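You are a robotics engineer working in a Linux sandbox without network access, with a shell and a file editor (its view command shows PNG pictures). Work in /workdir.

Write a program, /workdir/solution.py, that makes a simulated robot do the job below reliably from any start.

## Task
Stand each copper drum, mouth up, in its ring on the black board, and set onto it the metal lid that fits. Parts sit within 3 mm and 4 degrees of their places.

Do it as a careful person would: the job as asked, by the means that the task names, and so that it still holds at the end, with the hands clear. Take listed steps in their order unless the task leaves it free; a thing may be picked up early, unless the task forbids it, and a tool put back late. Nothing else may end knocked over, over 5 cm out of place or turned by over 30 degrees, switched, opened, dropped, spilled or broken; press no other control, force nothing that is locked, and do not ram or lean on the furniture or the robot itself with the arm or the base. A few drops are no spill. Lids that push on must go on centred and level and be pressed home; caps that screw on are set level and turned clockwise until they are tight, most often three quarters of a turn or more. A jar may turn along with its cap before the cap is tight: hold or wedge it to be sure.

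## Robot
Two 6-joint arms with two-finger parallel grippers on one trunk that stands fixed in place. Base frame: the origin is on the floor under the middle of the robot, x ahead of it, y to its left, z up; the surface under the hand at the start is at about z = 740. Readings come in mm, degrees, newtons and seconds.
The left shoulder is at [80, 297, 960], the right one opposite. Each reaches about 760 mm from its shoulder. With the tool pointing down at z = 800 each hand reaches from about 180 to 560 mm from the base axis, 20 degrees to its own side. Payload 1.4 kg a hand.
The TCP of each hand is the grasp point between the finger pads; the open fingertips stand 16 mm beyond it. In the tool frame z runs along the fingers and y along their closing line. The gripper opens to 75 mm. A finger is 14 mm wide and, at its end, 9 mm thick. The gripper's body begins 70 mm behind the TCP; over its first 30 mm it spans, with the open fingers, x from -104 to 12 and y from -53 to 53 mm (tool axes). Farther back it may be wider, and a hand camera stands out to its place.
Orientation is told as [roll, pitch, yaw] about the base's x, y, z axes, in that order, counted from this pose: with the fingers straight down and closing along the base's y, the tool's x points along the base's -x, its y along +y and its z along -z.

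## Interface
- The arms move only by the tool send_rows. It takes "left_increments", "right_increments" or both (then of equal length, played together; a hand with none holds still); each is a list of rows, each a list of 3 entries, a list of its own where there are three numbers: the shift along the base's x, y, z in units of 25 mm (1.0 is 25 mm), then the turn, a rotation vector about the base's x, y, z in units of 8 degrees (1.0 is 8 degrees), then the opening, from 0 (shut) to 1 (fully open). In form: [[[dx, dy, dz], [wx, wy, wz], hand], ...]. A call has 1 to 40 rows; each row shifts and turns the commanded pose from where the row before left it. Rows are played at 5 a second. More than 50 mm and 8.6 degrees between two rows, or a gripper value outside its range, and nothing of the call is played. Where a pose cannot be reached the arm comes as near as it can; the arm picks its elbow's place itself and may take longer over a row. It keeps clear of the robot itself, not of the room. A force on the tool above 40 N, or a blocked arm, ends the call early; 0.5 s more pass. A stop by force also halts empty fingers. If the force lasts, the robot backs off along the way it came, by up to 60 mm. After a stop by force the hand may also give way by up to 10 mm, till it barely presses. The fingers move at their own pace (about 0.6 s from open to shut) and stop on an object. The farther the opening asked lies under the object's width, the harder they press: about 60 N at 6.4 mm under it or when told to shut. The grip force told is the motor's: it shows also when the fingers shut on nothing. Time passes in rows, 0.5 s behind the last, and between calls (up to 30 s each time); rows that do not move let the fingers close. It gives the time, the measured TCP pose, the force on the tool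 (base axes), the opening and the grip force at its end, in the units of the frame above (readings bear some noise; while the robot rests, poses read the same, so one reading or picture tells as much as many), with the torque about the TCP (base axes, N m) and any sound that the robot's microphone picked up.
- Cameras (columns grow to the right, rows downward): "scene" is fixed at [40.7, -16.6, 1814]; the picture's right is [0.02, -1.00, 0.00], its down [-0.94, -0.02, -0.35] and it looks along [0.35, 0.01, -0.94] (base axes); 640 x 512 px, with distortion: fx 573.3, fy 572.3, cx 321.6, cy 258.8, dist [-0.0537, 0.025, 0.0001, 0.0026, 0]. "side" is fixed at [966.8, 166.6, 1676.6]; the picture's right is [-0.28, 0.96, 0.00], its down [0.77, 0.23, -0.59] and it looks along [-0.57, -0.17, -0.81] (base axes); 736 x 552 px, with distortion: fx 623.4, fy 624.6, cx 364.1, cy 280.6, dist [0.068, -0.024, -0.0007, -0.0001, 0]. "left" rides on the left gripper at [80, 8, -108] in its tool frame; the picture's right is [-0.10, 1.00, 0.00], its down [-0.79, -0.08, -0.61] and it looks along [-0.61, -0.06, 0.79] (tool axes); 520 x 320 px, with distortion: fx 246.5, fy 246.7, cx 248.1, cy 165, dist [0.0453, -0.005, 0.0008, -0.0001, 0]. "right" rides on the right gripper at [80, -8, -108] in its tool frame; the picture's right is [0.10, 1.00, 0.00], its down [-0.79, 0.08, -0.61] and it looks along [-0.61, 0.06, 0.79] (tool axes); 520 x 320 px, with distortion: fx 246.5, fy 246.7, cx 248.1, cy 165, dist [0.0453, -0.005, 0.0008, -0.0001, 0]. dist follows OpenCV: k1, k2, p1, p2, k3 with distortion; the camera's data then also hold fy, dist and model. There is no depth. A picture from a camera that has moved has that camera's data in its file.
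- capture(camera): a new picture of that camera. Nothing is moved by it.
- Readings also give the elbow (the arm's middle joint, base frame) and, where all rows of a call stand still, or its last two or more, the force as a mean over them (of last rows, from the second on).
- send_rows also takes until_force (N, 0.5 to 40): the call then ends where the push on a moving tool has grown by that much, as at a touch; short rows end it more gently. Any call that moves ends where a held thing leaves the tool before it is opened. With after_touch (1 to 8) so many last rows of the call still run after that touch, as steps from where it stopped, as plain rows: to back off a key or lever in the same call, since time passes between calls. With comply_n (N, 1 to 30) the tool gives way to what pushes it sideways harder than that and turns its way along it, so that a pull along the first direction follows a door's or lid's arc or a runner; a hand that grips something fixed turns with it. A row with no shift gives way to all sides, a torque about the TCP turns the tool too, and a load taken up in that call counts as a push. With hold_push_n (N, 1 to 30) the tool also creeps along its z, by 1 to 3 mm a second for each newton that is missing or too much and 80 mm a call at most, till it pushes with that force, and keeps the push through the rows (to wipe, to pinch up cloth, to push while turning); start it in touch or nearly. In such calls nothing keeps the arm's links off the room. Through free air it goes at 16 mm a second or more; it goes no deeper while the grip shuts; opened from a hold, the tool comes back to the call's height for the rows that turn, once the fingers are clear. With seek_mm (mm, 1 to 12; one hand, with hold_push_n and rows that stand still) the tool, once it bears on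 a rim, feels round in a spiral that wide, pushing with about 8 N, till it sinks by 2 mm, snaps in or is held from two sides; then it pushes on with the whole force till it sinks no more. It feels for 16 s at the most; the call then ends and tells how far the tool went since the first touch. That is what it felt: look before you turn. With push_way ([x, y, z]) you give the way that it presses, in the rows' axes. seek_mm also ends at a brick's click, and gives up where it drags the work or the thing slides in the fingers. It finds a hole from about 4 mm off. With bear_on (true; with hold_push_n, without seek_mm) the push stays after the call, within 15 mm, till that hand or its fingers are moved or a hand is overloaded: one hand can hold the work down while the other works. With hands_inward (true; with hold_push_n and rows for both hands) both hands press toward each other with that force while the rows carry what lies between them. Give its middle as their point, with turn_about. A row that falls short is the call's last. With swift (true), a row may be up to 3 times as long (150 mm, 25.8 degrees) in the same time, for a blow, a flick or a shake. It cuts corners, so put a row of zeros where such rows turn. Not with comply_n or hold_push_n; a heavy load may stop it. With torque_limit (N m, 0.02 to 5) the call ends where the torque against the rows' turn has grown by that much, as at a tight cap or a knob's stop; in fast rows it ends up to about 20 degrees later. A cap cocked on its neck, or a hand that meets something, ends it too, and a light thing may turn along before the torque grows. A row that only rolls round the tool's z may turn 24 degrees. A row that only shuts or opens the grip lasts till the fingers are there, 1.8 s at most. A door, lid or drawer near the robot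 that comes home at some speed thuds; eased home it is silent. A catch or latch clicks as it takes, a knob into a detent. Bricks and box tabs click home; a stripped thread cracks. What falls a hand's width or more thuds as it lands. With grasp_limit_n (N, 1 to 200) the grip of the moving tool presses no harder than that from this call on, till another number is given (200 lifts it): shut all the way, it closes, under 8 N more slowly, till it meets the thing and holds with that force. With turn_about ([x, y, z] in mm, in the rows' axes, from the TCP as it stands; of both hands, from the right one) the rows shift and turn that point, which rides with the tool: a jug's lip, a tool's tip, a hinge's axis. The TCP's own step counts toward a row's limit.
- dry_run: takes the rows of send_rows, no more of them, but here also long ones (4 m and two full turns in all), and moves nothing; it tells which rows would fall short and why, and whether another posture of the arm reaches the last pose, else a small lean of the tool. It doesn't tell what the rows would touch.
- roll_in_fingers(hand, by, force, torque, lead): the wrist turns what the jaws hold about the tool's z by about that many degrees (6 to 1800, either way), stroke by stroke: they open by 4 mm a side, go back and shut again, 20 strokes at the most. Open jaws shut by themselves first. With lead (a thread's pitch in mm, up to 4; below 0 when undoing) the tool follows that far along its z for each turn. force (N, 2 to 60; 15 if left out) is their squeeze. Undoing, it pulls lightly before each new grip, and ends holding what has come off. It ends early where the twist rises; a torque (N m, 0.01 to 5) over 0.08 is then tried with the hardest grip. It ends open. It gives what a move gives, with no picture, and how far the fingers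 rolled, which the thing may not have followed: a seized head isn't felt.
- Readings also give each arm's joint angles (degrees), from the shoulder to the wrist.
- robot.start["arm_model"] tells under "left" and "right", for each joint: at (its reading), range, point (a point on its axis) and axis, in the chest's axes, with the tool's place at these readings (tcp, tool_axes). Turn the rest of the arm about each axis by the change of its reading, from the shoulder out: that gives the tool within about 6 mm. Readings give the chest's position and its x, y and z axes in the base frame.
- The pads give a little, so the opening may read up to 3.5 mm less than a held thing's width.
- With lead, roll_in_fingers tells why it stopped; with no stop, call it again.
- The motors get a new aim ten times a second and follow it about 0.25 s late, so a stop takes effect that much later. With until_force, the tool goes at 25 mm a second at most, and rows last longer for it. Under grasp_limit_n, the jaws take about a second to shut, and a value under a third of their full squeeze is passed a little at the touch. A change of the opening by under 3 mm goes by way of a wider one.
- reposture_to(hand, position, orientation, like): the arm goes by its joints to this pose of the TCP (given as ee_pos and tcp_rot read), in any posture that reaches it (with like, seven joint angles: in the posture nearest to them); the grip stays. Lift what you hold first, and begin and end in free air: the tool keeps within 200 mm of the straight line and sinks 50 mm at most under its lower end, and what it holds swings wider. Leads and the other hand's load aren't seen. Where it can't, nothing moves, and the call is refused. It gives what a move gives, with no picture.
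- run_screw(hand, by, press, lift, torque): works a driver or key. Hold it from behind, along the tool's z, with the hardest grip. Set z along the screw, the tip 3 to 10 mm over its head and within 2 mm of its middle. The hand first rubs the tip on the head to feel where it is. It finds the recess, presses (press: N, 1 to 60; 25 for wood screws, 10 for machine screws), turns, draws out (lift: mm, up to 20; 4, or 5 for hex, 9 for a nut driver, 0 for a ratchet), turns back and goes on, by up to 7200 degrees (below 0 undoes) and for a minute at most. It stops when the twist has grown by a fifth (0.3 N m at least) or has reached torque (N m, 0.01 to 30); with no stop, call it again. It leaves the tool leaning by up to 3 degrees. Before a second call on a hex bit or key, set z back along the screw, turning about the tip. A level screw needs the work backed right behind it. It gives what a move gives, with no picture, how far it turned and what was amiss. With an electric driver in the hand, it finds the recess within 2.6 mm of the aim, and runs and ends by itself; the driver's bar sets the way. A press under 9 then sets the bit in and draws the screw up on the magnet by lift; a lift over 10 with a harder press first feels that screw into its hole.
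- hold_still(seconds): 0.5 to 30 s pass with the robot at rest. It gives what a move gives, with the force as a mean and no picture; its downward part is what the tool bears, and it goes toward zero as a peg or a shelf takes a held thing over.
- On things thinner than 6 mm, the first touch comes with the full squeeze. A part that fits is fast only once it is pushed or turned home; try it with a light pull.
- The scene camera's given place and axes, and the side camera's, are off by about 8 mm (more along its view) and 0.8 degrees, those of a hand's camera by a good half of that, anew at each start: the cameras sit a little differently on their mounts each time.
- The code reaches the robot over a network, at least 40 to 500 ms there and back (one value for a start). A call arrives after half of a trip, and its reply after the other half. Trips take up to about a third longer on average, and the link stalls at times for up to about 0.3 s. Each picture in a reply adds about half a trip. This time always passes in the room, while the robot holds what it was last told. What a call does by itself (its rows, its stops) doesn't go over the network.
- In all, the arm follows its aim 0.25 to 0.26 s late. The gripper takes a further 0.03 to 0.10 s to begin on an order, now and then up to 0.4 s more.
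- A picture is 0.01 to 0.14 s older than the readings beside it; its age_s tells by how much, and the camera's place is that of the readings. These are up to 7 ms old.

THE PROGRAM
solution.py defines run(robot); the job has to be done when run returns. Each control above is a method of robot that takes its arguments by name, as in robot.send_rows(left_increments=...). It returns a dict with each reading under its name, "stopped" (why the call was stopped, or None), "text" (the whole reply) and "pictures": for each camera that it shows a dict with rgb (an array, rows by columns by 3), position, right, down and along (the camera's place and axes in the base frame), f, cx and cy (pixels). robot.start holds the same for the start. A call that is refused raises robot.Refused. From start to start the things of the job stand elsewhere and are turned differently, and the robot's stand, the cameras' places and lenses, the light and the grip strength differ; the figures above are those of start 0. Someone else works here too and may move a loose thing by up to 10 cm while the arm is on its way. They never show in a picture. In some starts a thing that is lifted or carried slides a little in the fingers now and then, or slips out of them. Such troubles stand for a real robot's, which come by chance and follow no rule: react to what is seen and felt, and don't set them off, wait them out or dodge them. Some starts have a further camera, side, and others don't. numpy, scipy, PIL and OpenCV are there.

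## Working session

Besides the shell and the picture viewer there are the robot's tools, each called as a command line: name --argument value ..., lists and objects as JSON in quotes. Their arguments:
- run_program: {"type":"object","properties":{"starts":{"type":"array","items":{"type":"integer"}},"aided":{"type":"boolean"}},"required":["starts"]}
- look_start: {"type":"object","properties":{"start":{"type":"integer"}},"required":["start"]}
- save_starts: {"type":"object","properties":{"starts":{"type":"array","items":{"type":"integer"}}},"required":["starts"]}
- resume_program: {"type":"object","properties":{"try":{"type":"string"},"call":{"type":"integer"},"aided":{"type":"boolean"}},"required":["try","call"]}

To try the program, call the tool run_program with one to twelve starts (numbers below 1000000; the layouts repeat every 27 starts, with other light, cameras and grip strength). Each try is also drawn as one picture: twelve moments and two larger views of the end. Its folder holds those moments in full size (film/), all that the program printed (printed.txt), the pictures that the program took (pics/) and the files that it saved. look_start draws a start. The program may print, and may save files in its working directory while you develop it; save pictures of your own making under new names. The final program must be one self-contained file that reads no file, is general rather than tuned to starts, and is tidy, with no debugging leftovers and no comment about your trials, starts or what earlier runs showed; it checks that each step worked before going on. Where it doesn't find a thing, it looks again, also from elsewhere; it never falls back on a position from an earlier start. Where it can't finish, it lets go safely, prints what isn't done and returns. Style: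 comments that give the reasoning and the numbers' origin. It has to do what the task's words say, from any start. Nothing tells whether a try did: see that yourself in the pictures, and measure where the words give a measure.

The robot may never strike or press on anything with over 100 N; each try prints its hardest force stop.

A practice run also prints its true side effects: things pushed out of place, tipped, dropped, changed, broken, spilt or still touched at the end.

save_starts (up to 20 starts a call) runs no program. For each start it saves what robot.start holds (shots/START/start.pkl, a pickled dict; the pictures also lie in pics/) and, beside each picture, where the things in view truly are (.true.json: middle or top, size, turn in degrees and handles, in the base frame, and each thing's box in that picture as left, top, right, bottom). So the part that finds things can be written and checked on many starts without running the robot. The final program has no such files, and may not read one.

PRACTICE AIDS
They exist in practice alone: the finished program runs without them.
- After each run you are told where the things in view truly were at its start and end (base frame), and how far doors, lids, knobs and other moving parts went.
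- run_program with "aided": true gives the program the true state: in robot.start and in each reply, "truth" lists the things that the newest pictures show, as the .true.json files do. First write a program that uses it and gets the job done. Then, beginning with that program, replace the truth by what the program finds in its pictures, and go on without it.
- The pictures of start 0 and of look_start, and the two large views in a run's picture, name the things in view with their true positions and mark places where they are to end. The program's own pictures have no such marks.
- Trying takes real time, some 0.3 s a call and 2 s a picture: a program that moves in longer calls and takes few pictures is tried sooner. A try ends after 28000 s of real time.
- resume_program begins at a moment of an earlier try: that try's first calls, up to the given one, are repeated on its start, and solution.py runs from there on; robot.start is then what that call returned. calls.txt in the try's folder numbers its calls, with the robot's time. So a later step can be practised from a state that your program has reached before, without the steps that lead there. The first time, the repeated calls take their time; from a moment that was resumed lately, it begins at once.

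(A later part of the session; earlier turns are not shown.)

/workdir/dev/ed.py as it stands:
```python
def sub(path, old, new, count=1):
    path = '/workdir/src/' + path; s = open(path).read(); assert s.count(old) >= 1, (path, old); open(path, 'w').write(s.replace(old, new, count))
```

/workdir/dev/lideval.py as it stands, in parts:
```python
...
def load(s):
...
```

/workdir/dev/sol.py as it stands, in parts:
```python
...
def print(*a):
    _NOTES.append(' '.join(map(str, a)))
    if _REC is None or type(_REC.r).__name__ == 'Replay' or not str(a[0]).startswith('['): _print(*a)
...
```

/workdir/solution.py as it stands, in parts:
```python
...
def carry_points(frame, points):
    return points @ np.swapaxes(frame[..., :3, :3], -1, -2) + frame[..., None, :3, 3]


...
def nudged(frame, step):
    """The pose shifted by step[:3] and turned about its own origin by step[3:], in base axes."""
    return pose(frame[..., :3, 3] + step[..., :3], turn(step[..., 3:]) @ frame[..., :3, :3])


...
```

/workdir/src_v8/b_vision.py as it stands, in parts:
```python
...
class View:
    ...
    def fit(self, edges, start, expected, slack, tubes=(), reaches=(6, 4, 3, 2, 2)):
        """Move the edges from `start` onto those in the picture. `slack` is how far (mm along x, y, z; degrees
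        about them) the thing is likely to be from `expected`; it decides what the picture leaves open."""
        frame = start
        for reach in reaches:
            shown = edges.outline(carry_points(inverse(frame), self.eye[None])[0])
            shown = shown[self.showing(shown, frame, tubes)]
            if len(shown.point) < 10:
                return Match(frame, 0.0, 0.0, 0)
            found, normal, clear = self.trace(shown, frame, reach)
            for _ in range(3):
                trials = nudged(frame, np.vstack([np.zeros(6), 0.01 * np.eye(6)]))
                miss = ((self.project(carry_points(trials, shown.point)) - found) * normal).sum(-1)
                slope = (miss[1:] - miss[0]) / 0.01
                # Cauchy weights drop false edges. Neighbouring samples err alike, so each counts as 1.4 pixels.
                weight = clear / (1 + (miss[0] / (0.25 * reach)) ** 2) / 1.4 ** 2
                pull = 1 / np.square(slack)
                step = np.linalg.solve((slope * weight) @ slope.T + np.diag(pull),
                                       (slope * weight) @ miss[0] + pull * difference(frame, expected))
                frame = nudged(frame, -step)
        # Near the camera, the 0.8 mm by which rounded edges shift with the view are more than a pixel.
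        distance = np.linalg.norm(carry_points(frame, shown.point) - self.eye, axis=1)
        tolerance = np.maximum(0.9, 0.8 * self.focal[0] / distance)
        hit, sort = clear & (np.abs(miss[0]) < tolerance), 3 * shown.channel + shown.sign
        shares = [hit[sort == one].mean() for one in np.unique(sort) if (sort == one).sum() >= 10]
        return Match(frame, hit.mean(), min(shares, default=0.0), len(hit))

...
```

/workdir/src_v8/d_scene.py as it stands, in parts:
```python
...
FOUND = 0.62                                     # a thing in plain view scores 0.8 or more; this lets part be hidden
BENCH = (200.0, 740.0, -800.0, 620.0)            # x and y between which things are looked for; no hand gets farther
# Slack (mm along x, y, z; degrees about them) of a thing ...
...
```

run_program --starts '[5012,5013,5014,5015,5016,5017,5018,5019,5020,5021,5022,5023]'

```text
start 5012: the program ran to its end; ended at 618 s after 314 calls; force stops 0; side effects: none; picture: runs/034_start5012/film.png
truly, at the start (base frame, mm): small sample drum middle [361.0, 68.0, 766.0], turned 175.0 degrees; small sample lid middle [599.0, -349.0, 764.0], turned -76.0 degrees; medium sample drum middle [515.0, 113.0, 770.0], turned -49.0 degrees; medium sample lid middle [464.0, -573.0, 764.0], turned 9.0 degrees; large sample drum middle [589.0, -106.0, 774.0], turned -117.0 degrees; large sample lid middle [666.0, -520.0, 764.0], turned -45.0 degrees
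truly, at the end (base frame, mm): small sample drum middle [408.0, -106.0, 774.0], turned 106.0 degrees; small sample lid middle [409.0, -107.0, 817.0], turned 9.0 degrees; medium sample drum middle [409.0, -231.0, 778.0], turned -174.0 degrees; medium sample lid middle [408.0, -232.0, 825.0], turned -41.0 degrees; large sample drum middle [409.0, -370.0, 782.0], turned 112.0 degrees; large sample lid middle [409.0, -371.0, 833.0], turned -138.0 degrees
A step did not work: the large drum is not where it was seen.
A step did not work: the right arm stopped in row 13 (right hand): the held thing left the tool; the commanded pose is now the measured one.
All drums stand in their rings with their lids on.

start 5013: the program ran to its end; ended at 483 s after 262 calls; force stops 0; side effects: none; picture: runs/034_start5013/film.png
truly, at the start (base frame, mm): small sample drum middle [348.0, 350.0, 766.0], turned 103.0 degrees; small sample lid middle [494.0, -105.0, 764.0], turned -90.0 degrees; medium sample drum middle [474.0, 249.0, 770.0], turned 50.0 degrees; medium sample lid middle [354.0, -448.0, 764.0], turned -142.0 degrees; large sample drum middle [505.0, 37.0, 774.0], turned -90.0 degrees; large sample lid middle [492.0, -300.0, 764.0], turned -99.0 degrees
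truly, at the end (base frame, mm): small sample drum middle [337.0, 105.0, 774.0], turned 81.0 degrees; small sample lid middle [337.0, 105.0, 817.0], turned -130.0 degrees; medium sample drum middle [338.0, -19.0, 778.0], turned 19.0 degrees; medium sample lid middle [339.0, -18.0, 825.0], turned -107.0 degrees; large sample drum middle [338.0, -158.0, 782.0], turned -17.0 degrees; large sample lid middle [339.0, -157.0, 833.0], turned -89.0 degrees
A step did not work: the left arm stopped in row 2 (left hand): the held thing left the tool; the commanded pose is now the measured one.
A step did not work: the right arm stopped in row 10 (right hand): the held thing left the tool; the commanded pose is now the measured one.
All drums stand in their rings with their lids on.

start 5014: the program ran to its end; ended at 368 s after 211 calls; force stops 0; side effects: none; picture: runs/034_start5014/film.png
truly, at the start (base frame, mm): small sample drum middle [418.0, 175.0, 766.0], turned 169.0 degrees; small sample lid middle [526.0, -214.0, 764.0], turned -90.0 degrees; medium sample drum middle [616.0, 147.0, 770.0], turned -72.0 degrees; medium sample lid middle [397.0, -478.0, 764.0], turned -16.0 degrees; large sample drum middle [540.0, -70.0, 774.0], turned -90.0 degrees; large sample lid middle [585.0, -408.0, 764.0], turned 23.0 degrees
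truly, at the end (base frame, mm): small sample drum middle [373.0, 0.0, 774.0], turned 179.0 degrees; small sample lid middle [374.0, 0.0, 817.0], turned -90.0 degrees; medium sample drum middle [373.0, -127.0, 778.0], turned -112.0 degrees; medium sample lid middle [372.0, -127.0, 825.0], turned 23.0 degrees; large sample drum middle [373.0, -262.0, 782.0], turned 158.0 degrees; large sample lid middle [373.0, -262.0, 833.0], turned 43.0 degrees
All drums stand in their rings with their lids on.

start 5015: the program ran to its end; ended at 430 s after 228 calls; force stops 0; side effects: none; picture: runs/034_start5015/film.png
truly, at the start (base frame, mm): small sample drum middle [367.0, 170.0, 766.0], turned 149.0 degrees; small sample lid middle [439.0, -361.0, 764.0], turned -160.0 degrees; medium sample drum middle [505.0, 28.0, 770.0], turned -85.0 degrees; medium sample lid middle [348.0, -564.0, 764.0], turned 134.0 degrees; large sample drum middle [470.0, -140.0, 774.0], turned -90.0 degrees; large sample lid middle [519.0, -516.0, 764.0], turned -157.0 degrees
truly, at the end (base frame, mm): small sample drum middle [302.0, -72.0, 774.0], turned 154.0 degrees; small sample lid middle [301.0, -72.0, 817.0], turned -140.0 degrees; medium sample drum middle [300.0, -196.0, 778.0], turned 134.0 degrees; medium sample lid middle [301.0, -197.0, 825.0], turned -179.0 degrees; large sample drum middle [302.0, -334.0, 782.0], turned -98.0 degrees; large sample lid middle [303.0, -334.0, 833.0], turned -37.0 degrees
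All drums stand in their rings with their lids on.

start 5016: the program ran to its end; ended at 406 s after 236 calls; force stops 0; side effects: none; picture: runs/034_start5016/film.png
truly, at the start (base frame, mm): small sample drum middle [330.0, 79.0, 766.0], turned 34.0 degrees; small sample lid middle [529.0, -298.0, 764.0], turned -92.0 degrees; medium sample drum middle [459.0, 158.0, 770.0], turned 38.0 degrees; medium sample lid middle [360.0, -600.0, 764.0], turned -63.0 degrees; large sample drum middle [540.0, -140.0, 774.0], turned -90.0 degrees; large sample lid middle [501.0, -500.0, 764.0], turned -119.0 degrees
truly, at the end (base frame, mm): small sample drum middle [374.0, -71.0, 774.0], turned -23.0 degrees; small sample lid middle [373.0, -71.0, 817.0], turned -132.0 degrees; medium sample drum middle [373.0, -196.0, 778.0], turned -95.0 degrees; medium sample lid middle [372.0, -196.0, 825.0], turned -1.0 degrees; large sample drum middle [372.0, -334.0, 782.0], turned -68.0 degrees; large sample lid middle [372.0, -333.0, 833.0], turned -179.0 degrees
All drums stand in their rings with their lids on.

start 5017: the program ran to its end; ended at 462 s after 224 calls; force stops 0; side effects: none; picture: runs/034_start5017/film.png
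truly, at the start (base frame, mm): small sample drum middle [340.0, 109.0, 766.0], turned 27.0 degrees; small sample lid middle [455.0, -307.0, 764.0], turned -92.0 degrees; medium sample drum middle [516.0, 131.0, 770.0], turned -53.0 degrees; medium sample lid middle [375.0, -562.0, 764.0], turned -152.0 degrees; large sample drum middle [470.0, -140.0, 774.0], turned -90.0 degrees; large sample lid middle [591.0, -490.0, 764.0], turned 143.0 degrees
truly, at the end (base frame, mm): small sample drum middle [302.0, -72.0, 774.0], turned 36.0 degrees; small sample lid middle [302.0, -71.0, 817.0], turned -83.0 degrees; medium sample drum middle [300.0, -195.0, 778.0], turned -74.0 degrees; medium sample lid middle [301.0, -195.0, 825.0], turned -102.0 degrees; large sample drum middle [302.0, -334.0, 782.0], turned -132.0 degrees; large sample lid middle [302.0, -334.0, 833.0], turned 52.0 degrees
All drums stand in their rings with their lids on.

start 5018: the program ran to its end; ended at 456 s after 253 calls; force stops 0; side effects: none; picture: runs/034_start5018/film.png
truly, at the start (base frame, mm): small sample drum middle [349.0, 134.0, 766.0], turned 133.0 degrees; small sample lid middle [529.0, -282.0, 764.0], turned -90.0 degrees; medium sample drum middle [484.0, 64.0, 770.0], turned -25.0 degrees; medium sample lid middle [322.0, -495.0, 764.0], turned -25.0 degrees; large sample drum middle [570.0, -98.0, 774.0], turned -80.0 degrees; large sample lid middle [539.0, -528.0, 764.0], turned 76.0 degrees
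truly, at the end (base frame, mm): small sample drum middle [371.0, -73.0, 774.0], turned 151.0 degrees; small sample lid middle [371.0, -72.0, 817.0], turned -130.0 degrees; medium sample drum middle [373.0, -194.0, 778.0], turned -155.0 degrees; medium sample lid middle [373.0, -195.0, 825.0], turned 24.0 degrees; large sample drum middle [373.0, -333.0, 782.0], turned 148.0 degrees; large sample lid middle [373.0, -333.0, 833.0], turned -154.0 degrees
A step did not work: the large drum is not where it was seen.
All drums stand in their rings with their lids on.

start 5019: the program ran to its end; ended at 430 s after 230 calls; force stops 0; side effects: none; picture: runs/034_start5019/film.png
truly, at the start (base frame, mm): small sample drum middle [363.0, 142.0, 766.0], turned 45.0 degrees; small sample lid middle [507.0, -256.0, 764.0], turned -60.0 degrees; medium sample drum middle [574.0, 117.0, 770.0], turned 35.0 degrees; medium sample lid middle [359.0, -510.0, 764.0], turned -89.0 degrees; large sample drum middle [505.0, -105.0, 774.0], turned -90.0 degrees; large sample lid middle [550.0, -438.0, 764.0], turned -33.0 degrees
truly, at the end (base frame, mm): small sample drum middle [338.0, -37.0, 774.0], turned 66.0 degrees; small sample lid middle [338.0, -37.0, 817.0], turned -60.0 degrees; medium sample drum middle [338.0, -159.0, 778.0], turned -17.0 degrees; medium sample lid middle [338.0, -160.0, 825.0], turned -49.0 degrees; large sample drum middle [338.0, -299.0, 782.0], turned -152.0 degrees; large sample lid middle [337.0, -298.0, 833.0], turned 88.0 degrees
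All drums stand in their rings with their lids on.

start 5020: the program ran to its end; ended at 423 s after 226 calls; force stops 0; side effects: none; picture: runs/034_start5020/film.png
truly, at the start (base frame, mm): small sample drum middle [416.0, 269.0, 766.0], turned 8.0 degrees; small sample lid middle [494.0, -176.0, 764.0], turned -90.0 degrees; medium sample drum middle [556.0, 176.0, 770.0], turned -67.0 degrees; medium sample lid middle [323.0, -489.0, 764.0], turned -22.0 degrees; large sample drum middle [505.0, -34.0, 774.0], turned -90.0 degrees; large sample lid middle [502.0, -348.0, 764.0], turned -78.0 degrees
truly, at the end (base frame, mm): small sample drum middle [338.0, 34.0, 774.0], turned -6.0 degrees; small sample lid middle [338.0, 35.0, 817.0], turned -80.0 degrees; medium sample drum middle [337.0, -90.0, 778.0], turned -129.0 degrees; medium sample lid middle [337.0, -90.0, 825.0], turned 28.0 degrees; large sample drum middle [337.0, -228.0, 782.0], turned -171.0 degrees; large sample lid middle [336.0, -228.0, 833.0], turned -58.0 degrees
A step did not work: the small drum is not where it was seen.
All drums stand in their rings with their lids on.

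start 5021: the program ran to its end; ended at 518 s after 258 calls; force stops 0; side effects: none; picture: runs/034_start5021/film.png
truly, at the start (base frame, mm): small sample drum middle [413.0, 174.0, 766.0], turned 91.0 degrees; small sample lid middle [489.0, -237.0, 764.0], turned -82.0 degrees; medium sample drum middle [627.0, 165.0, 770.0], turned 83.0 degrees; medium sample lid middle [350.0, -501.0, 764.0], turned 108.0 degrees; large sample drum middle [505.0, -34.0, 774.0], turned -90.0 degrees; large sample lid middle [547.0, -447.0, 764.0], turned 111.0 degrees
truly, at the end (base frame, mm): small sample drum middle [337.0, 34.0, 774.0], turned 104.0 degrees; small sample lid middle [337.0, 33.0, 817.0], turned -82.0 degrees; medium sample drum middle [338.0, -88.0, 778.0], turned -26.0 degrees; medium sample lid middle [338.0, -89.0, 825.0], turned 158.0 degrees; large sample drum middle [337.0, -229.0, 782.0], turned -58.0 degrees; large sample lid middle [336.0, -228.0, 833.0], turned 42.0 degrees
A step did not work: the medium drum is not where it was seen.
All drums stand in their rings with their lids on.

start 5022: the program ran to its end; ended at 390 s after 218 calls; force stops 0; side effects: none; picture: runs/034_start5022/film.png
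truly, at the start (base frame, mm): small sample drum middle [364.0, 347.0, 766.0], turned -102.0 degrees; small sample lid middle [494.0, -105.0, 764.0], turned -90.0 degrees; medium sample drum middle [527.0, 267.0, 770.0], turned 7.0 degrees; medium sample lid middle [439.0, -393.0, 764.0], turned 138.0 degrees; large sample drum middle [505.0, 37.0, 774.0], turned -90.0 degrees; large sample lid middle [569.0, -285.0, 764.0], turned -172.0 degrees
truly, at the end (base frame, mm): small sample drum middle [338.0, 104.0, 774.0], turned -120.0 degrees; small sample lid middle [338.0, 104.0, 817.0], turned -130.0 degrees; medium sample drum middle [337.0, -18.0, 778.0], turned -25.0 degrees; medium sample lid middle [336.0, -18.0, 825.0], turned 158.0 degrees; large sample drum middle [339.0, -157.0, 782.0], turned -18.0 degrees; large sample lid middle [338.0, -157.0, 833.0], turned -52.0 degrees
All drums stand in their rings with their lids on.

start 5023: the program ran to its end; ended at 460 s after 214 calls; force stops 0; side effects: none; picture: runs/034_start5023/film.png
truly, at the start (base frame, mm): small sample drum middle [407.0, 167.0, 766.0], turned -22.0 degrees; small sample lid middle [521.0, -221.0, 764.0], turned -93.0 degrees; medium sample drum middle [591.0, 182.0, 770.0], turned 120.0 degrees; medium sample lid middle [441.0, -513.0, 764.0], turned -27.0 degrees; large sample drum middle [540.0, -37.0, 774.0], turned -82.0 degrees; large sample lid middle [576.0, -395.0, 764.0], turned -132.0 degrees
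truly, at the end (base frame, mm): small sample drum middle [373.0, -2.0, 774.0], turned -13.0 degrees; small sample lid middle [372.0, -2.0, 817.0], turned -144.0 degrees; medium sample drum middle [373.0, -125.0, 778.0], turned 49.0 degrees; medium sample lid middle [372.0, -126.0, 825.0], turned 23.0 degrees; large sample drum middle [373.0, -264.0, 782.0], turned -9.0 degrees; large sample lid middle [373.0, -264.0, 833.0], turned -2.0 degrees
All drums stand in their rings with their lids on.
```

```bash
cd /workdir && ls runs/034_start5018 shots | head -20; python3 -c "
import json,glob
f=sorted(glob.glob('shots/*/pics/*scene.true.json')+glob.glob('shots/*/*scene.true.json'))[0]; print(f, json.load(open(f)))" | cut -c1-1500; cat > /tmp/ends.txt <<'E'
5000 336 -106 336 -106 338 -230 337 -231 337 -370 337 -369
5001 303 -72 302 -73 303 -195 303 -195 302 -334 302 -334
5002 338 -108 337 -108 338 -231 337 -232 337 -370 336 -369
5003 373 1 373 0 372 -125 373 -125 373 -264 372 -263
5004 373 -72 373 -71 372 -195 372 -195 374 -334 374 -334
5005 409 -107 409 -106 409 -232 408 -232 407 -370 409 -370
5006 372 -70 373 -70 373 -195 373 -196 372 -335 372 -334
5007 338 -35 337 -35 336 -160 336 -161 337 -299 337 -299
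5008 302 -72 301 -71 302 -197 303 -196 301 -335 301 -334
5009 374 -71 373 -71 373 -195 372 -195 372 -334 372 -334
5010 372 -71 373 -71 372 -196 373 -196 371 -333 371 -333
5011 301 -70 301 -70 302 -196 301 -197 303 -334 304 -335
5012 408 -106 409 -107 409 -231 408 -232 409 -370 409 -371
5013 337 105 337 105 338 -19 339 -18 338 -158 339 -157
5014 373 0 374 0 373 -127 372 -127 373 -262 373 -262
5015 302 -72 301 -72 300 -196 301 -197 302 -334 303 -334
5016 374 -71 373 -71 373 -196 372 -196 372 -334 372 -333
5017 302 -72 302 -71 300 -195 301 -195 302 -334 302 -334
5018 371 -73 371 -72 373 -194 373 -195 373 -333 373 -333
5019 338 -37 338 -37 338 -159 338 -160 338 -299 337 -298
5020 338 34 338 35 337 -90 337 -90 337 -228 336 -228
5021 337 34 337 33 338 -88 338 -89 337 -229 336 -228
5022 338 104 338 104 337 -18 336 -18 339 -157 338 -157
5023 373 -2 372 -2 373 -125 372 -126 373 -264 373 -264
E
cat > dev/ends.py <<'E'
import numpy as np
np.set_printoptions(precision=1,suppress=True,linewidth=160)
A=np.loadtxt('/tmp/ends.txt'); n=A[:,0]; P=A[:,1:].reshape(-1,3,2,2); g=50/np.sqrt(2)
m=P.mean((1,2)); k=np.rint((m-m[0])/g); Q=P-k[:,None,None]*g; nom=Q.mean((0,2)); print('nominal',nom)
d=np.linalg.norm(Q-nom[None,:,None],axis=-1); l=np.linalg.norm(P[:,:,0]-P[:,:,1],axis=-1)
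print('drum off ring: mean %.1f'%d[...,0].mean(),np.sort(d[...,0].ravel())[-8:],n[d[...,0].max(1).argmax()]); print('lid off ring',np.sort(d[...,1].ravel())[-8:]); print('lid off drum',np.sort(l.ravel())[-8:])
print('mean drum offset by size',(Q[:,:,0]-nom).mean(0), 'sd', (Q[:,:,0]-nom).std(0))
E
python3 dev/ends.py
```

```text
runs/034_start5018:
calls.txt
film
film.png
pics
printed.txt
solution.py

shots:
0
1
10
11
12
13
14
15
16
17
18
shots/0/pics/000_scene.true.json {'time_s': 0.0, 'things': [{'name': 'small sample drum', 'centre': [364.0, 347.0, 766.0], 'size': [93.0, 93.0, 52.0], 'yaw': -102.0, 'tilt': 0, 'foot_top_z': [740.0, 792.0], 'box': [107, 261, 160, 308]}, {'name': 'small sample lid', 'centre': [494.0, -105.0, 764.0], 'size': [97.0, 97.0, 49.0], 'yaw': -90.0, 'tilt': 0, 'foot_top_z': [740.0, 789.0], 'handles': [[494.0, -105.0, 781.0]], 'box': [346, 209, 394, 253]}, {'name': 'medium sample drum', 'centre': [527.0, 267.0, 770.0], 'size': [107.0, 107.0, 60.0], 'yaw': 7.0, 'tilt': 0, 'foot_top_z': [740.0, 800.0], 'box': [155, 177, 212, 235]}, {'name': 'medium sample lid', 'centre': [439.0, -393.0, 764.0], 'size': [111.0, 111.0, 49.0], 'yaw': 138.0, 'tilt': 0, 'foot_top_z': [740.0, 789.0], 'handles': [[439.0, -393.0, 781.0]], 'box': [486, 233, 532, 285]}, {'name': 'large sample drum', 'centre': [505.0, 37.0, 774.0], 'size': [123.0, 123.0, 68.0], 'yaw': -90.0, 'tilt': 0, 'foot_top_z': [740.0, 808.0], 'box': [267, 183, 330, 250]}, {'name': 'large sample lid', 'centre': [569.0, -285.0, 764.0], 'size': [127.0, 127.0, 49.0], 'yaw': -172.0, 'tilt': 0, 'foot_top_z': [740.0, 789.0], 'handles': [[569.0, -285.0, 781.0]], 'box': [426, 172, 488, 227]}]}
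nominal [[ 337.4 -106.8]
 [ 337.3 -231. ]
 [ 337.3 -369.4]]
drum off ring: mean 1.0 [1.8 1.8 1.8 1.9 2.  2.  2.1 2.3] 5018.0
lid off ring [1.7 1.8 1.8 1.9 2.  2.  2.1 2.2]
lid off drum [1.4 1.4 1.4 1.4 1.4 1.4 1.4 2. ]
mean drum offset by size [[ 0.1 -0. ]
 [ 0.1  0.2]
 [ 0.  -0.1]] sd [[0.8 0.9]
 [0.8 0.9]
 [0.8 0.6]]
```

```bash
cd /workdir && python3 - <<'E'
import sys; sys.path.insert(0,'dev')
from ed import sub
sub('d_scene.py','# x and y between which things are looked for; no hand gets farther','# the stretch in x and y that is searched; no hand gets past x = 740')
sub('b_vision.py','trials = nudged(frame','probes = nudged(frame')
sub('b_vision.py','carry_points(trials, shown.point)','carry_points(probes, shown.point)')
E
python3 dev/final.py /workdir/solution.py && diff dev/clean_v8.py solution.py; cp solution.py dev/clean_v9.py; md5sum solution.py; grep -n "^import\|^from\|print(" solution.py
```

```text
1442 lines
457,458c457,458
<                 trials = nudged(frame, np.vstack([np.zeros(6), 0.01 * np.eye(6)]))
<                 miss = ((self.project(carry_points(trials, shown.point)) - found) * normal).sum(-1)
---
>                 probes = nudged(frame, np.vstack([np.zeros(6), 0.01 * np.eye(6)]))
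>                 miss = ((self.project(carry_points(probes, shown.point)) - found) * normal).sum(-1)
782c782
< BENCH = (200.0, 740.0, -800.0, 620.0)            # x and y between which things are looked for; no hand gets farther
---
> BENCH = (200.0, 740.0, -800.0, 620.0)            # the stretch in x and y that is searched; no hand gets past x = 740
f8d607ac96736fa0e40877d34748eeb9  solution.py
14:from dataclasses import dataclass, replace
16:import cv2
17:import numpy as np
18:from scipy.ndimage import gaussian_filter1d
19:from scipy.optimize import least_squares
20:from scipy.spatial.transform import Rotation
1396:            print(f"A step did not work: {trouble}.")
1420:            print(f"No hand can take the {part.name} from where it is.")
1442:    print("Not in place: " + ", ".join(left) + "." if left else "All drums stand in their rings with their lids on.")
```

run_program --starts '[5024,5025,5026,5027,5028,5029,5030,5031,5032,5033,5034,5035]'

```text
start 5024: the program ran to its end; ended at 509 s after 280 calls; force stops 0; side effects: none; picture: runs/035_start5024/film.png
truly, at the start (base frame, mm): small sample drum middle [401.0, 163.0, 766.0], turned -171.0 degrees; small sample lid middle [529.0, -212.0, 764.0], turned -90.0 degrees; medium sample drum middle [648.0, 117.0, 770.0], turned -51.0 degrees; medium sample lid middle [414.0, -504.0, 764.0], turned 103.0 degrees; large sample drum middle [540.0, -70.0, 774.0], turned -90.0 degrees; large sample lid middle [571.0, -392.0, 764.0], turned -107.0 degrees
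truly, at the end (base frame, mm): small sample drum middle [373.0, 0.0, 774.0], turned -163.0 degrees; small sample lid middle [372.0, 0.0, 817.0], turned -90.0 degrees; medium sample drum middle [372.0, -125.0, 778.0], turned -148.0 degrees; medium sample lid middle [373.0, -126.0, 825.0], turned 144.0 degrees; large sample drum middle [374.0, -263.0, 782.0], turned -139.0 degrees; large sample lid middle [375.0, -263.0, 833.0], turned 163.0 degrees
A step did not work: the large drum is not where it was seen.
All drums stand in their rings with their lids on.

start 5025: the program ran to its end; ended at 457 s after 247 calls; force stops 0; side effects: none; picture: runs/035_start5025/film.png
truly, at the start (base frame, mm): small sample drum middle [392.0, 364.0, 766.0], turned -174.0 degrees; small sample lid middle [556.0, -94.0, 764.0], turned -74.0 degrees; medium sample drum middle [538.0, 221.0, 770.0], turned -89.0 degrees; medium sample lid middle [346.0, -369.0, 764.0], turned -65.0 degrees; large sample drum middle [563.0, 95.0, 774.0], turned -77.0 degrees; large sample lid middle [557.0, -338.0, 764.0], turned -117.0 degrees
truly, at the end (base frame, mm): small sample drum middle [372.0, 139.0, 774.0], turned 163.0 degrees; small sample lid middle [373.0, 140.0, 817.0], turned -83.0 degrees; medium sample drum middle [373.0, 16.0, 778.0], turned -148.0 degrees; medium sample lid middle [373.0, 17.0, 825.0], turned -45.0 degrees; large sample drum middle [372.0, -121.0, 782.0], turned -130.0 degrees; large sample lid middle [372.0, -122.0, 833.0], turned 172.0 degrees
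A step did not work: the medium drum is not to be seen in the hand.
A step did not work: the large lid is not to be seen in the hand.
All drums stand in their rings with their lids on.

start 5026: the program ran to its end; ended at 511 s after 286 calls; force stops 0; side effects: none; picture: runs/035_start5026/film.png
truly, at the start (base frame, mm): small sample drum middle [369.0, 172.0, 766.0], turned 67.0 degrees; small sample lid middle [529.0, -282.0, 764.0], turned -90.0 degrees; medium sample drum middle [566.0, 95.0, 770.0], turned -40.0 degrees; medium sample lid middle [341.0, -466.0, 764.0], turned 135.0 degrees; large sample drum middle [542.0, -136.0, 774.0], turned -96.0 degrees; large sample lid middle [524.0, -490.0, 764.0], turned -45.0 degrees
truly, at the end (base frame, mm): small sample drum middle [373.0, -73.0, 774.0], turned 66.0 degrees; small sample lid middle [372.0, -73.0, 817.0], turned -25.0 degrees; medium sample drum middle [372.0, -194.0, 778.0], turned 119.0 degrees; medium sample lid middle [373.0, -194.0, 825.0], turned 175.0 degrees; large sample drum middle [373.0, -335.0, 782.0], turned 126.0 degrees; large sample lid middle [373.0, -334.0, 833.0], turned 65.0 degrees
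A step did not work: the large drum is not where it was seen.
A step did not work: the small lid slid in the fingers and was set back.
All drums stand in their rings with their lids on.

start 5027: the program ran to its end; ended at 496 s after 250 calls; force stops 0; side effects: none; picture: runs/035_start5027/film.png
truly, at the start (base frame, mm): small sample drum middle [372.0, 143.0, 766.0], turned 157.0 degrees; small sample lid middle [494.0, -319.0, 764.0], turned -92.0 degrees; medium sample drum middle [581.0, 8.0, 770.0], turned -33.0 degrees; medium sample lid middle [408.0, -648.0, 764.0], turned 7.0 degrees; large sample drum middle [512.0, -169.0, 774.0], turned -93.0 degrees; large sample lid middle [547.0, -519.0, 764.0], turned -90.0 degrees
truly, at the end (base frame, mm): small sample drum middle [338.0, -108.0, 774.0], turned 178.0 degrees; small sample lid middle [338.0, -108.0, 817.0], turned -85.0 degrees; medium sample drum middle [337.0, -230.0, 778.0], turned -142.0 degrees; medium sample lid middle [337.0, -230.0, 825.0], turned -26.0 degrees; large sample drum middle [336.0, -369.0, 782.0], turned -153.0 degrees; large sample lid middle [336.0, -368.0, 833.0], turned -175.0 degrees
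All drums stand in their rings with their lids on.

start 5028: the program ran to its end; ended at 379 s after 209 calls; force stops 0; side effects: none; picture: runs/035_start5028/film.png
truly, at the start (base frame, mm): small sample drum middle [322.0, 58.0, 766.0], turned -172.0 degrees; small sample lid middle [474.0, -296.0, 764.0], turned -108.0 degrees; medium sample drum middle [495.0, -27.0, 770.0], turned -54.0 degrees; medium sample lid middle [326.0, -505.0, 764.0], turned -179.0 degrees; large sample drum middle [470.0, -140.0, 774.0], turned -90.0 degrees; large sample lid middle [569.0, -452.0, 764.0], turned -52.0 degrees
truly, at the end (base frame, mm): small sample drum middle [302.0, -72.0, 774.0], turned -161.0 degrees; small sample lid middle [302.0, -73.0, 817.0], turned -98.0 degrees; medium sample drum middle [302.0, -197.0, 778.0], turned -161.0 degrees; medium sample lid middle [303.0, -197.0, 825.0], turned -129.0 degrees; large sample drum middle [302.0, -335.0, 782.0], turned -160.0 degrees; large sample lid middle [302.0, -334.0, 833.0], turned -152.0 degrees
All drums stand in their rings with their lids on.

start 5029: the program ran to its end; ended at 477 s after 260 calls; force stops 0; side effects: none; picture: runs/035_start5029/film.png
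truly, at the start (base frame, mm): small sample drum middle [375.0, 111.0, 766.0], turned 113.0 degrees; small sample lid middle [459.0, -360.0, 765.0], turned 148.0 degrees; medium sample drum middle [603.0, 10.0, 770.0], turned -131.0 degrees; medium sample lid middle [357.0, -625.0, 764.0], turned -140.0 degrees; large sample drum middle [520.0, -162.0, 774.0], turned -69.0 degrees; large sample lid middle [571.0, -539.0, 764.0], turned -23.0 degrees
truly, at the end (base frame, mm): small sample drum middle [337.0, -108.0, 774.0], turned 133.0 degrees; small sample lid middle [337.0, -108.0, 817.0], turned -172.0 degrees; medium sample drum middle [338.0, -231.0, 778.0], turned 165.0 degrees; medium sample lid middle [337.0, -231.0, 825.0], turned -80.0 degrees; large sample drum middle [338.0, -370.0, 782.0], turned -129.0 degrees; large sample lid middle [338.0, -370.0, 833.0], turned -3.0 degrees
All drums stand in their rings with their lids on.

start 5030: the program ran to its end; ended at 372 s after 213 calls; force stops 0; side effects: none; picture: runs/035_start5030/film.png
truly, at the start (base frame, mm): small sample drum middle [393.0, 164.0, 766.0], turned 144.0 degrees; small sample lid middle [498.0, -278.0, 764.0], turned 92.0 degrees; medium sample drum middle [536.0, 79.0, 770.0], turned -98.0 degrees; medium sample lid middle [394.0, -445.0, 764.0], turned 57.0 degrees; large sample drum middle [540.0, -70.0, 774.0], turned -90.0 degrees; large sample lid middle [615.0, -418.0, 764.0], turned -155.0 degrees
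truly, at the end (base frame, mm): small sample drum middle [374.0, 0.0, 774.0], turned 152.0 degrees; small sample lid middle [373.0, 0.0, 817.0], turned 82.0 degrees; medium sample drum middle [372.0, -124.0, 778.0], turned -121.0 degrees; medium sample lid middle [372.0, -124.0, 825.0], turned 88.0 degrees; large sample drum middle [373.0, -263.0, 782.0], turned -179.0 degrees; large sample lid middle [372.0, -263.0, 833.0], turned 64.0 degrees
All drums stand in their rings with their lids on.

start 5031: the program ran to its end; ended at 447 s after 270 calls; force stops 0; side effects: none; picture: runs/035_start5031/film.png
truly, at the start (base frame, mm): small sample drum middle [327.0, 102.0, 766.0], turned -20.0 degrees; small sample lid middle [529.0, -282.0, 764.0], turned -90.0 degrees; medium sample drum middle [557.0, 128.0, 770.0], turned 51.0 degrees; medium sample lid middle [464.0, -609.0, 764.0], turned 145.0 degrees; large sample drum middle [540.0, -140.0, 774.0], turned -90.0 degrees; large sample lid middle [589.0, -420.0, 764.0], turned -63.0 degrees
truly, at the end (base frame, mm): small sample drum middle [374.0, -71.0, 774.0], turned 8.0 degrees; small sample lid middle [373.0, -71.0, 817.0], turned -130.0 degrees; medium sample drum middle [372.0, -196.0, 778.0], turned -60.0 degrees; medium sample lid middle [372.0, -197.0, 825.0], turned -66.0 degrees; large sample drum middle [373.0, -335.0, 782.0], turned -69.0 degrees; large sample lid middle [373.0, -334.0, 833.0], turned 57.0 degrees
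All drums stand in their rings with their lids on.

start 5032: the program ran to its end; ended at 618 s after 308 calls; force stops 0; side effects: none; picture: runs/035_start5032/film.png
truly, at the start (base frame, mm): small sample drum middle [412.0, 110.0, 766.0], turned 70.0 degrees; small sample lid middle [565.0, -318.0, 764.0], turned -90.0 degrees; medium sample drum middle [549.0, 51.0, 770.0], turned -51.0 degrees; medium sample lid middle [404.0, -633.0, 764.0], turned -57.0 degrees; large sample drum middle [604.0, -124.0, 774.0], turned -76.0 degrees; large sample lid middle [595.0, -515.0, 764.0], turned 147.0 degrees
truly, at the end (base frame, mm): small sample drum middle [409.0, -107.0, 774.0], turned -59.0 degrees; small sample lid middle [408.0, -106.0, 817.0], turned 179.0 degrees; medium sample drum middle [408.0, -230.0, 778.0], turned -96.0 degrees; medium sample lid middle [408.0, -230.0, 825.0], turned 63.0 degrees; large sample drum middle [406.0, -368.0, 782.0], turned -147.0 degrees; large sample lid middle [407.0, -368.0, 833.0], turned 167.0 degrees
A step did not work: the medium drum is not to be seen in the hand.
A step did not work: the large lid is not where it was seen.
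All drums stand in their rings with their lids on.

start 5033: the program ran to its end; ended at 493 s after 304 calls; force stops 0; side effects: none; picture: runs/035_start5033/film.png
truly, at the start (base frame, mm): small sample drum middle [404.0, 150.0, 766.0], turned 132.0 degrees; small sample lid middle [526.0, -356.0, 764.0], turned -108.0 degrees; medium sample drum middle [626.0, 58.0, 770.0], turned 102.0 degrees; medium sample lid middle [395.0, -592.0, 764.0], turned -126.0 degrees; large sample drum middle [534.0, -131.0, 774.0], turned -91.0 degrees; large sample lid middle [610.0, -516.0, 764.0], turned 69.0 degrees
truly, at the end (base frame, mm): small sample drum middle [372.0, -70.0, 774.0], turned 153.0 degrees; small sample lid middle [373.0, -71.0, 817.0], turned -118.0 degrees; medium sample drum middle [374.0, -197.0, 778.0], turned 32.0 degrees; medium sample lid middle [373.0, -197.0, 825.0], turned -76.0 degrees; large sample drum middle [372.0, -333.0, 782.0], turned -79.0 degrees; large sample lid middle [374.0, -333.0, 833.0], turned 59.0 degrees
All drums stand in their rings with their lids on.

start 5034: the program ran to its end; ended at 463 s after 229 calls; force stops 0; side effects: none; picture: runs/035_start5034/film.png
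truly, at the start (base frame, mm): small sample drum middle [355.0, 95.0, 766.0], turned 156.0 degrees; small sample lid middle [505.0, -283.0, 764.0], turned -88.0 degrees; medium sample drum middle [488.0, 180.0, 770.0], turned -133.0 degrees; medium sample lid middle [328.0, -515.0, 764.0], turned -17.0 degrees; large sample drum middle [505.0, -105.0, 774.0], turned -90.0 degrees; large sample lid middle [568.0, -478.0, 764.0], turned -41.0 degrees
truly, at the end (base frame, mm): small sample drum middle [337.0, -37.0, 774.0], turned -173.0 degrees; small sample lid middle [336.0, -36.0, 817.0], turned -77.0 degrees; medium sample drum middle [337.0, -160.0, 778.0], turned -93.0 degrees; medium sample lid middle [337.0, -160.0, 825.0], turned 33.0 degrees; large sample drum middle [336.0, -299.0, 782.0], turned -80.0 degrees; large sample lid middle [337.0, -299.0, 833.0], turned 99.0 degrees
All drums stand in their rings with their lids on.

start 5035: the program ran to its end; ended at 453 s after 228 calls; force stops 0; side effects: none; picture: runs/035_start5035/film.png
truly, at the start (base frame, mm): small sample drum middle [306.0, 109.0, 766.0], turned 28.0 degrees; small sample lid middle [455.0, -294.0, 764.0], turned -95.0 degrees; medium sample drum middle [500.0, 35.0, 770.0], turned -125.0 degrees; medium sample lid middle [288.0, -589.0, 764.0], turned 49.0 degrees; large sample drum middle [470.0, -140.0, 774.0], turned -90.0 degrees; large sample lid middle [534.0, -451.0, 764.0], turned 27.0 degrees; leaflet middle [762.0, -210.0, 873.0], turned -90.0 degrees
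truly, at the end (base frame, mm): small sample drum middle [303.0, -71.0, 774.0], turned 37.0 degrees; small sample lid middle [302.0, -70.0, 817.0], turned -85.0 degrees; medium sample drum middle [303.0, -196.0, 778.0], turned 75.0 degrees; medium sample lid middle [303.0, -196.0, 825.0], turned 109.0 degrees; large sample drum middle [301.0, -334.0, 782.0], turned -131.0 degrees; large sample lid middle [301.0, -334.0, 833.0], turned -53.0 degrees
All drums stand in their rings with their lids on.
```

run_program --starts '[5036,5037,5038,5039,5040,5041,5042,5043,5044,5045,5046,5047]'

```text
start 5036: the program ran to its end; ended at 468 s after 261 calls; force stops 0; side effects: none; picture: runs/036_start5036/film.png
truly, at the start (base frame, mm): small sample drum middle [439.0, 122.0, 766.0], turned 37.0 degrees; small sample lid middle [530.0, -334.0, 764.0], turned -75.0 degrees; medium sample drum middle [624.0, 39.0, 770.0], turned -113.0 degrees; medium sample lid middle [466.0, -592.0, 764.0], turned -38.0 degrees; large sample drum middle [540.0, -140.0, 774.0], turned -90.0 degrees; large sample lid middle [636.0, -506.0, 764.0], turned -129.0 degrees
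truly, at the end (base frame, mm): small sample drum middle [374.0, -71.0, 774.0], turned 45.0 degrees; small sample lid middle [373.0, -71.0, 817.0], turned -137.0 degrees; medium sample drum middle [372.0, -195.0, 778.0], turned 144.0 degrees; medium sample lid middle [372.0, -196.0, 825.0], turned 111.0 degrees; large sample drum middle [373.0, -334.0, 782.0], turned -172.0 degrees; large sample lid middle [373.0, -334.0, 833.0], turned -108.0 degrees
All drums stand in their rings with their lids on.

start 5037: the program ran to its end; ended at 464 s after 242 calls; force stops 0; side effects: none; picture: runs/036_start5037/film.png
truly, at the start (base frame, mm): small sample drum middle [304.0, 78.0, 766.0], turned -75.0 degrees; small sample lid middle [529.0, -282.0, 764.0], turned -90.0 degrees; medium sample drum middle [525.0, 120.0, 770.0], turned -85.0 degrees; medium sample lid middle [320.0, -500.0, 764.0], turned 27.0 degrees; large sample drum middle [540.0, -140.0, 774.0], turned -90.0 degrees; large sample lid middle [578.0, -396.0, 764.0], turned -120.0 degrees
truly, at the end (base frame, mm): small sample drum middle [373.0, -71.0, 774.0], turned -136.0 degrees; small sample lid middle [373.0, -70.0, 817.0], turned -20.0 degrees; medium sample drum middle [372.0, -194.0, 778.0], turned -165.0 degrees; medium sample lid middle [372.0, -195.0, 825.0], turned 77.0 degrees; large sample drum middle [373.0, -335.0, 782.0], turned -57.0 degrees; large sample lid middle [373.0, -334.0, 833.0], turned -11.0 degrees
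All drums stand in their rings with their lids on.

start 5038: the program ran to its end; ended at 385 s after 218 calls; force stops 0; side effects: none; picture: runs/036_start5038/film.png
truly, at the start (base frame, mm): small sample drum middle [369.0, 102.0, 766.0], turned -100.0 degrees; small sample lid middle [459.0, -282.0, 764.0], turned -90.0 degrees; medium sample drum middle [520.0, 52.0, 770.0], turned 130.0 degrees; medium sample lid middle [308.0, -591.0, 764.0], turned -144.0 degrees; large sample drum middle [469.0, -133.0, 774.0], turned -90.0 degrees; large sample lid middle [487.0, -412.0, 764.0], turned -76.0 degrees
truly, at the end (base frame, mm): small sample drum middle [303.0, -71.0, 774.0], turned -78.0 degrees; small sample lid middle [302.0, -72.0, 817.0], turned -85.0 degrees; medium sample drum middle [302.0, -196.0, 778.0], turned 117.0 degrees; medium sample lid middle [302.0, -197.0, 825.0], turned -87.0 degrees; large sample drum middle [302.0, -335.0, 782.0], turned -131.0 degrees; large sample lid middle [302.0, -335.0, 833.0], turned -66.0 degrees
A step did not work: the small drum is not where it was seen.
All drums stand in their rings with their lids on.

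start 5039: the program ran to its end; ended at 497 s after 268 calls; force stops 0; side effects: none; picture: runs/036_start5039/film.png
truly, at the start (base frame, mm): small sample drum middle [361.0, 68.0, 766.0], turned 175.0 degrees; small sample lid middle [599.0, -349.0, 764.0], turned -76.0 degrees; medium sample drum middle [515.0, 113.0, 770.0], turned -49.0 degrees; medium sample lid middle [464.0, -573.0, 764.0], turned 9.0 degrees; large sample drum middle [589.0, -106.0, 774.0], turned -117.0 degrees; large sample lid middle [666.0, -520.0, 764.0], turned -45.0 degrees
truly, at the end (base frame, mm): small sample drum middle [409.0, -106.0, 774.0], turned 107.0 degrees; small sample lid middle [408.0, -106.0, 817.0], turned -47.0 degrees; medium sample drum middle [408.0, -232.0, 778.0], turned -178.0 degrees; medium sample lid middle [408.0, -232.0, 825.0], turned 139.0 degrees; large sample drum middle [407.0, -370.0, 782.0], turned -104.0 degrees; large sample lid middle [408.0, -371.0, 833.0], turned -135.0 degrees
All drums stand in their rings with their lids on.

start 5040: the program ran to its end; ended at 501 s after 219 calls; force stops 0; side effects: none; picture: runs/036_start5040/film.png
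truly, at the start (base frame, mm): small sample drum middle [348.0, 350.0, 766.0], turned 103.0 degrees; small sample lid middle [494.0, -105.0, 764.0], turned -90.0 degrees; medium sample drum middle [474.0, 249.0, 770.0], turned 50.0 degrees; medium sample lid middle [354.0, -448.0, 764.0], turned -142.0 degrees; large sample drum middle [505.0, 37.0, 774.0], turned -90.0 degrees; large sample lid middle [492.0, -300.0, 764.0], turned -99.0 degrees
truly, at the end (base frame, mm): small sample drum middle [337.0, 104.0, 774.0], turned 82.0 degrees; small sample lid middle [337.0, 105.0, 817.0], turned -130.0 degrees; medium sample drum middle [338.0, -20.0, 778.0], turned 50.0 degrees; medium sample lid middle [338.0, -20.0, 825.0], turned -102.0 degrees; large sample drum middle [337.0, -158.0, 782.0], turned -104.0 degrees; large sample lid middle [337.0, -159.0, 833.0], turned -89.0 degrees
A step did not work: the large drum is not where it was seen.
All drums stand in their rings with their lids on.

start 5041: the program ran to its end; ended at 465 s after 250 calls; force stops 0; side effects: none; picture: runs/036_start5041/film.png
truly, at the start (base frame, mm): small sample drum middle [418.0, 175.0, 766.0], turned 169.0 degrees; small sample lid middle [526.0, -214.0, 764.0], turned -90.0 degrees; medium sample drum middle [616.0, 147.0, 770.0], turned -72.0 degrees; medium sample lid middle [397.0, -478.0, 764.0], turned -16.0 degrees; large sample drum middle [540.0, -70.0, 774.0], turned -90.0 degrees; large sample lid middle [585.0, -408.0, 764.0], turned 23.0 degrees
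truly, at the end (base frame, mm): small sample drum middle [373.0, -2.0, 774.0], turned 180.0 degrees; small sample lid middle [372.0, -2.0, 817.0], turned -90.0 degrees; medium sample drum middle [372.0, -125.0, 778.0], turned -116.0 degrees; medium sample lid middle [373.0, -125.0, 825.0], turned 23.0 degrees; large sample drum middle [371.0, -263.0, 782.0], turned -19.0 degrees; large sample lid middle [371.0, -262.0, 833.0], turned 44.0 degrees
All drums stand in their rings with their lids on.

start 5042: the program ran to its end; ended at 534 s after 255 calls; force stops 0; side effects: none; picture: runs/036_start5042/film.png
truly, at the start (base frame, mm): small sample drum middle [367.0, 170.0, 766.0], turned 149.0 degrees; small sample lid middle [439.0, -361.0, 764.0], turned -160.0 degrees; medium sample drum middle [505.0, 28.0, 770.0], turned -85.0 degrees; medium sample lid middle [348.0, -564.0, 764.0], turned 134.0 degrees; large sample drum middle [470.0, -140.0, 774.0], turned -90.0 degrees; large sample lid middle [519.0, -516.0, 764.0], turned -157.0 degrees
truly, at the end (base frame, mm): small sample drum middle [302.0, -71.0, 774.0], turned 160.0 degrees; small sample lid middle [302.0, -71.0, 817.0], turned -140.0 degrees; medium sample drum middle [302.0, -195.0, 778.0], turned 133.0 degrees; medium sample lid middle [302.0, -195.0, 825.0], turned -178.0 degrees; large sample drum middle [302.0, -335.0, 782.0], turned -99.0 degrees; large sample lid middle [302.0, -335.0, 833.0], turned -106.0 degrees
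A step did not work: the right arm stopped in row 7 (right hand): the held thing left the tool; the commanded pose is now the measured one.
A step did not work: the large lid is not where it was seen.
All drums stand in their rings with their lids on.

start 5043: the program ran to its end; ended at 482 s after 257 calls; force stops 0; side effects: none; picture: runs/036_start5043/film.png
truly, at the start (base frame, mm): small sample drum middle [330.0, 79.0, 766.0], turned 34.0 degrees; small sample lid middle [529.0, -298.0, 764.0], turned -92.0 degrees; medium sample drum middle [459.0, 158.0, 770.0], turned 38.0 degrees; medium sample lid middle [360.0, -600.0, 764.0], turned -63.0 degrees; large sample drum middle [540.0, -140.0, 774.0], turned -90.0 degrees; large sample lid middle [501.0, -500.0, 764.0], turned -119.0 degrees
truly, at the end (base frame, mm): small sample drum middle [374.0, -70.0, 774.0], turned -25.0 degrees; small sample lid middle [373.0, -70.0, 817.0], turned -38.0 degrees; medium sample drum middle [373.0, -195.0, 778.0], turned -91.0 degrees; medium sample lid middle [374.0, -195.0, 825.0], turned -3.0 degrees; large sample drum middle [373.0, -333.0, 782.0], turned -69.0 degrees; large sample lid middle [374.0, -333.0, 833.0], turned -179.0 degrees
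A step did not work: the right arm stopped in row 7 (right hand): the held thing left the tool; the commanded pose is now the measured one.
All drums stand in their rings with their lids on.

start 5044: the program ran to its end; ended at 443 s after 224 calls; force stops 0; side effects: none; picture: runs/036_start5044/film.png
truly, at the start (base frame, mm): small sample drum middle [340.0, 109.0, 766.0], turned 27.0 degrees; small sample lid middle [455.0, -307.0, 764.0], turned -92.0 degrees; medium sample drum middle [516.0, 131.0, 770.0], turned -53.0 degrees; medium sample lid middle [375.0, -562.0, 764.0], turned -152.0 degrees; large sample drum middle [470.0, -140.0, 774.0], turned -90.0 degrees; large sample lid middle [591.0, -490.0, 764.0], turned 143.0 degrees
truly, at the end (base frame, mm): small sample drum middle [301.0, -72.0, 774.0], turned 36.0 degrees; small sample lid middle [301.0, -71.0, 817.0], turned -92.0 degrees; medium sample drum middle [302.0, -196.0, 778.0], turned -73.0 degrees; medium sample lid middle [302.0, -196.0, 825.0], turned -102.0 degrees; large sample drum middle [303.0, -335.0, 782.0], turned -129.0 degrees; large sample lid middle [303.0, -334.0, 833.0], turned 52.0 degrees
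All drums stand in their rings with their lids on.

start 5045: the program ran to its end; ended at 382 s after 211 calls; force stops 0; side effects: none; picture: runs/036_start5045/film.png
truly, at the start (base frame, mm): small sample drum middle [349.0, 134.0, 766.0], turned 133.0 degrees; small sample lid middle [529.0, -282.0, 764.0], turned -90.0 degrees; medium sample drum middle [484.0, 64.0, 770.0], turned -25.0 degrees; medium sample lid middle [322.0, -495.0, 764.0], turned -25.0 degrees; large sample drum middle [570.0, -98.0, 774.0], turned -80.0 degrees; large sample lid middle [539.0, -528.0, 764.0], turned 76.0 degrees
truly, at the end (base frame, mm): small sample drum middle [374.0, -71.0, 774.0], turned 152.0 degrees; small sample lid middle [373.0, -71.0, 817.0], turned -30.0 degrees; medium sample drum middle [373.0, -196.0, 778.0], turned -156.0 degrees; medium sample lid middle [373.0, -197.0, 825.0], turned 24.0 degrees; large sample drum middle [373.0, -334.0, 782.0], turned 161.0 degrees; large sample lid middle [373.0, -334.0, 833.0], turned -24.0 degrees
All drums stand in their rings with their lids on.

start 5046: the program ran to its end; ended at 413 s after 219 calls; force stops 0; side effects: none; picture: runs/036_start5046/film.png
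truly, at the start (base frame, mm): small sample drum middle [363.0, 142.0, 766.0], turned 45.0 degrees; small sample lid middle [507.0, -256.0, 764.0], turned -60.0 degrees; medium sample drum middle [574.0, 117.0, 770.0], turned 35.0 degrees; medium sample lid middle [359.0, -510.0, 764.0], turned -89.0 degrees; large sample drum middle [505.0, -105.0, 774.0], turned -90.0 degrees; large sample lid middle [550.0, -438.0, 764.0], turned -33.0 degrees
truly, at the end (base frame, mm): small sample drum middle [338.0, -35.0, 774.0], turned 61.0 degrees; small sample lid middle [337.0, -35.0, 817.0], turned -60.0 degrees; medium sample drum middle [338.0, -161.0, 778.0], turned -14.0 degrees; medium sample lid middle [338.0, -160.0, 825.0], turned -49.0 degrees; large sample drum middle [338.0, -299.0, 782.0], turned -150.0 degrees; large sample lid middle [337.0, -299.0, 833.0], turned 87.0 degrees
All drums stand in their rings with their lids on.

start 5047: the program ran to its end; ended at 507 s after 252 calls; force stops 0; side effects: none; picture: runs/036_start5047/film.png
truly, at the start (base frame, mm): small sample drum middle [416.0, 269.0, 766.0], turned 8.0 degrees; small sample lid middle [494.0, -176.0, 764.0], turned -90.0 degrees; medium sample drum middle [556.0, 176.0, 770.0], turned -67.0 degrees; medium sample lid middle [323.0, -489.0, 764.0], turned -22.0 degrees; large sample drum middle [505.0, -34.0, 774.0], turned -90.0 degrees; large sample lid middle [502.0, -348.0, 764.0], turned -78.0 degrees
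truly, at the end (base frame, mm): small sample drum middle [338.0, 35.0, 774.0], turned -13.0 degrees; small sample lid middle [338.0, 36.0, 817.0], turned -110.0 degrees; medium sample drum middle [338.0, -89.0, 778.0], turned -137.0 degrees; medium sample lid middle [338.0, -90.0, 825.0], turned 28.0 degrees; large sample drum middle [338.0, -228.0, 782.0], turned -173.0 degrees; large sample lid middle [338.0, -228.0, 833.0], turned -89.0 degrees
A step did not work: the small drum is not to be seen in the hand.
A step did not work: the large lid slid in the fingers and was set back.
All drums stand in their rings with their lids on.
```

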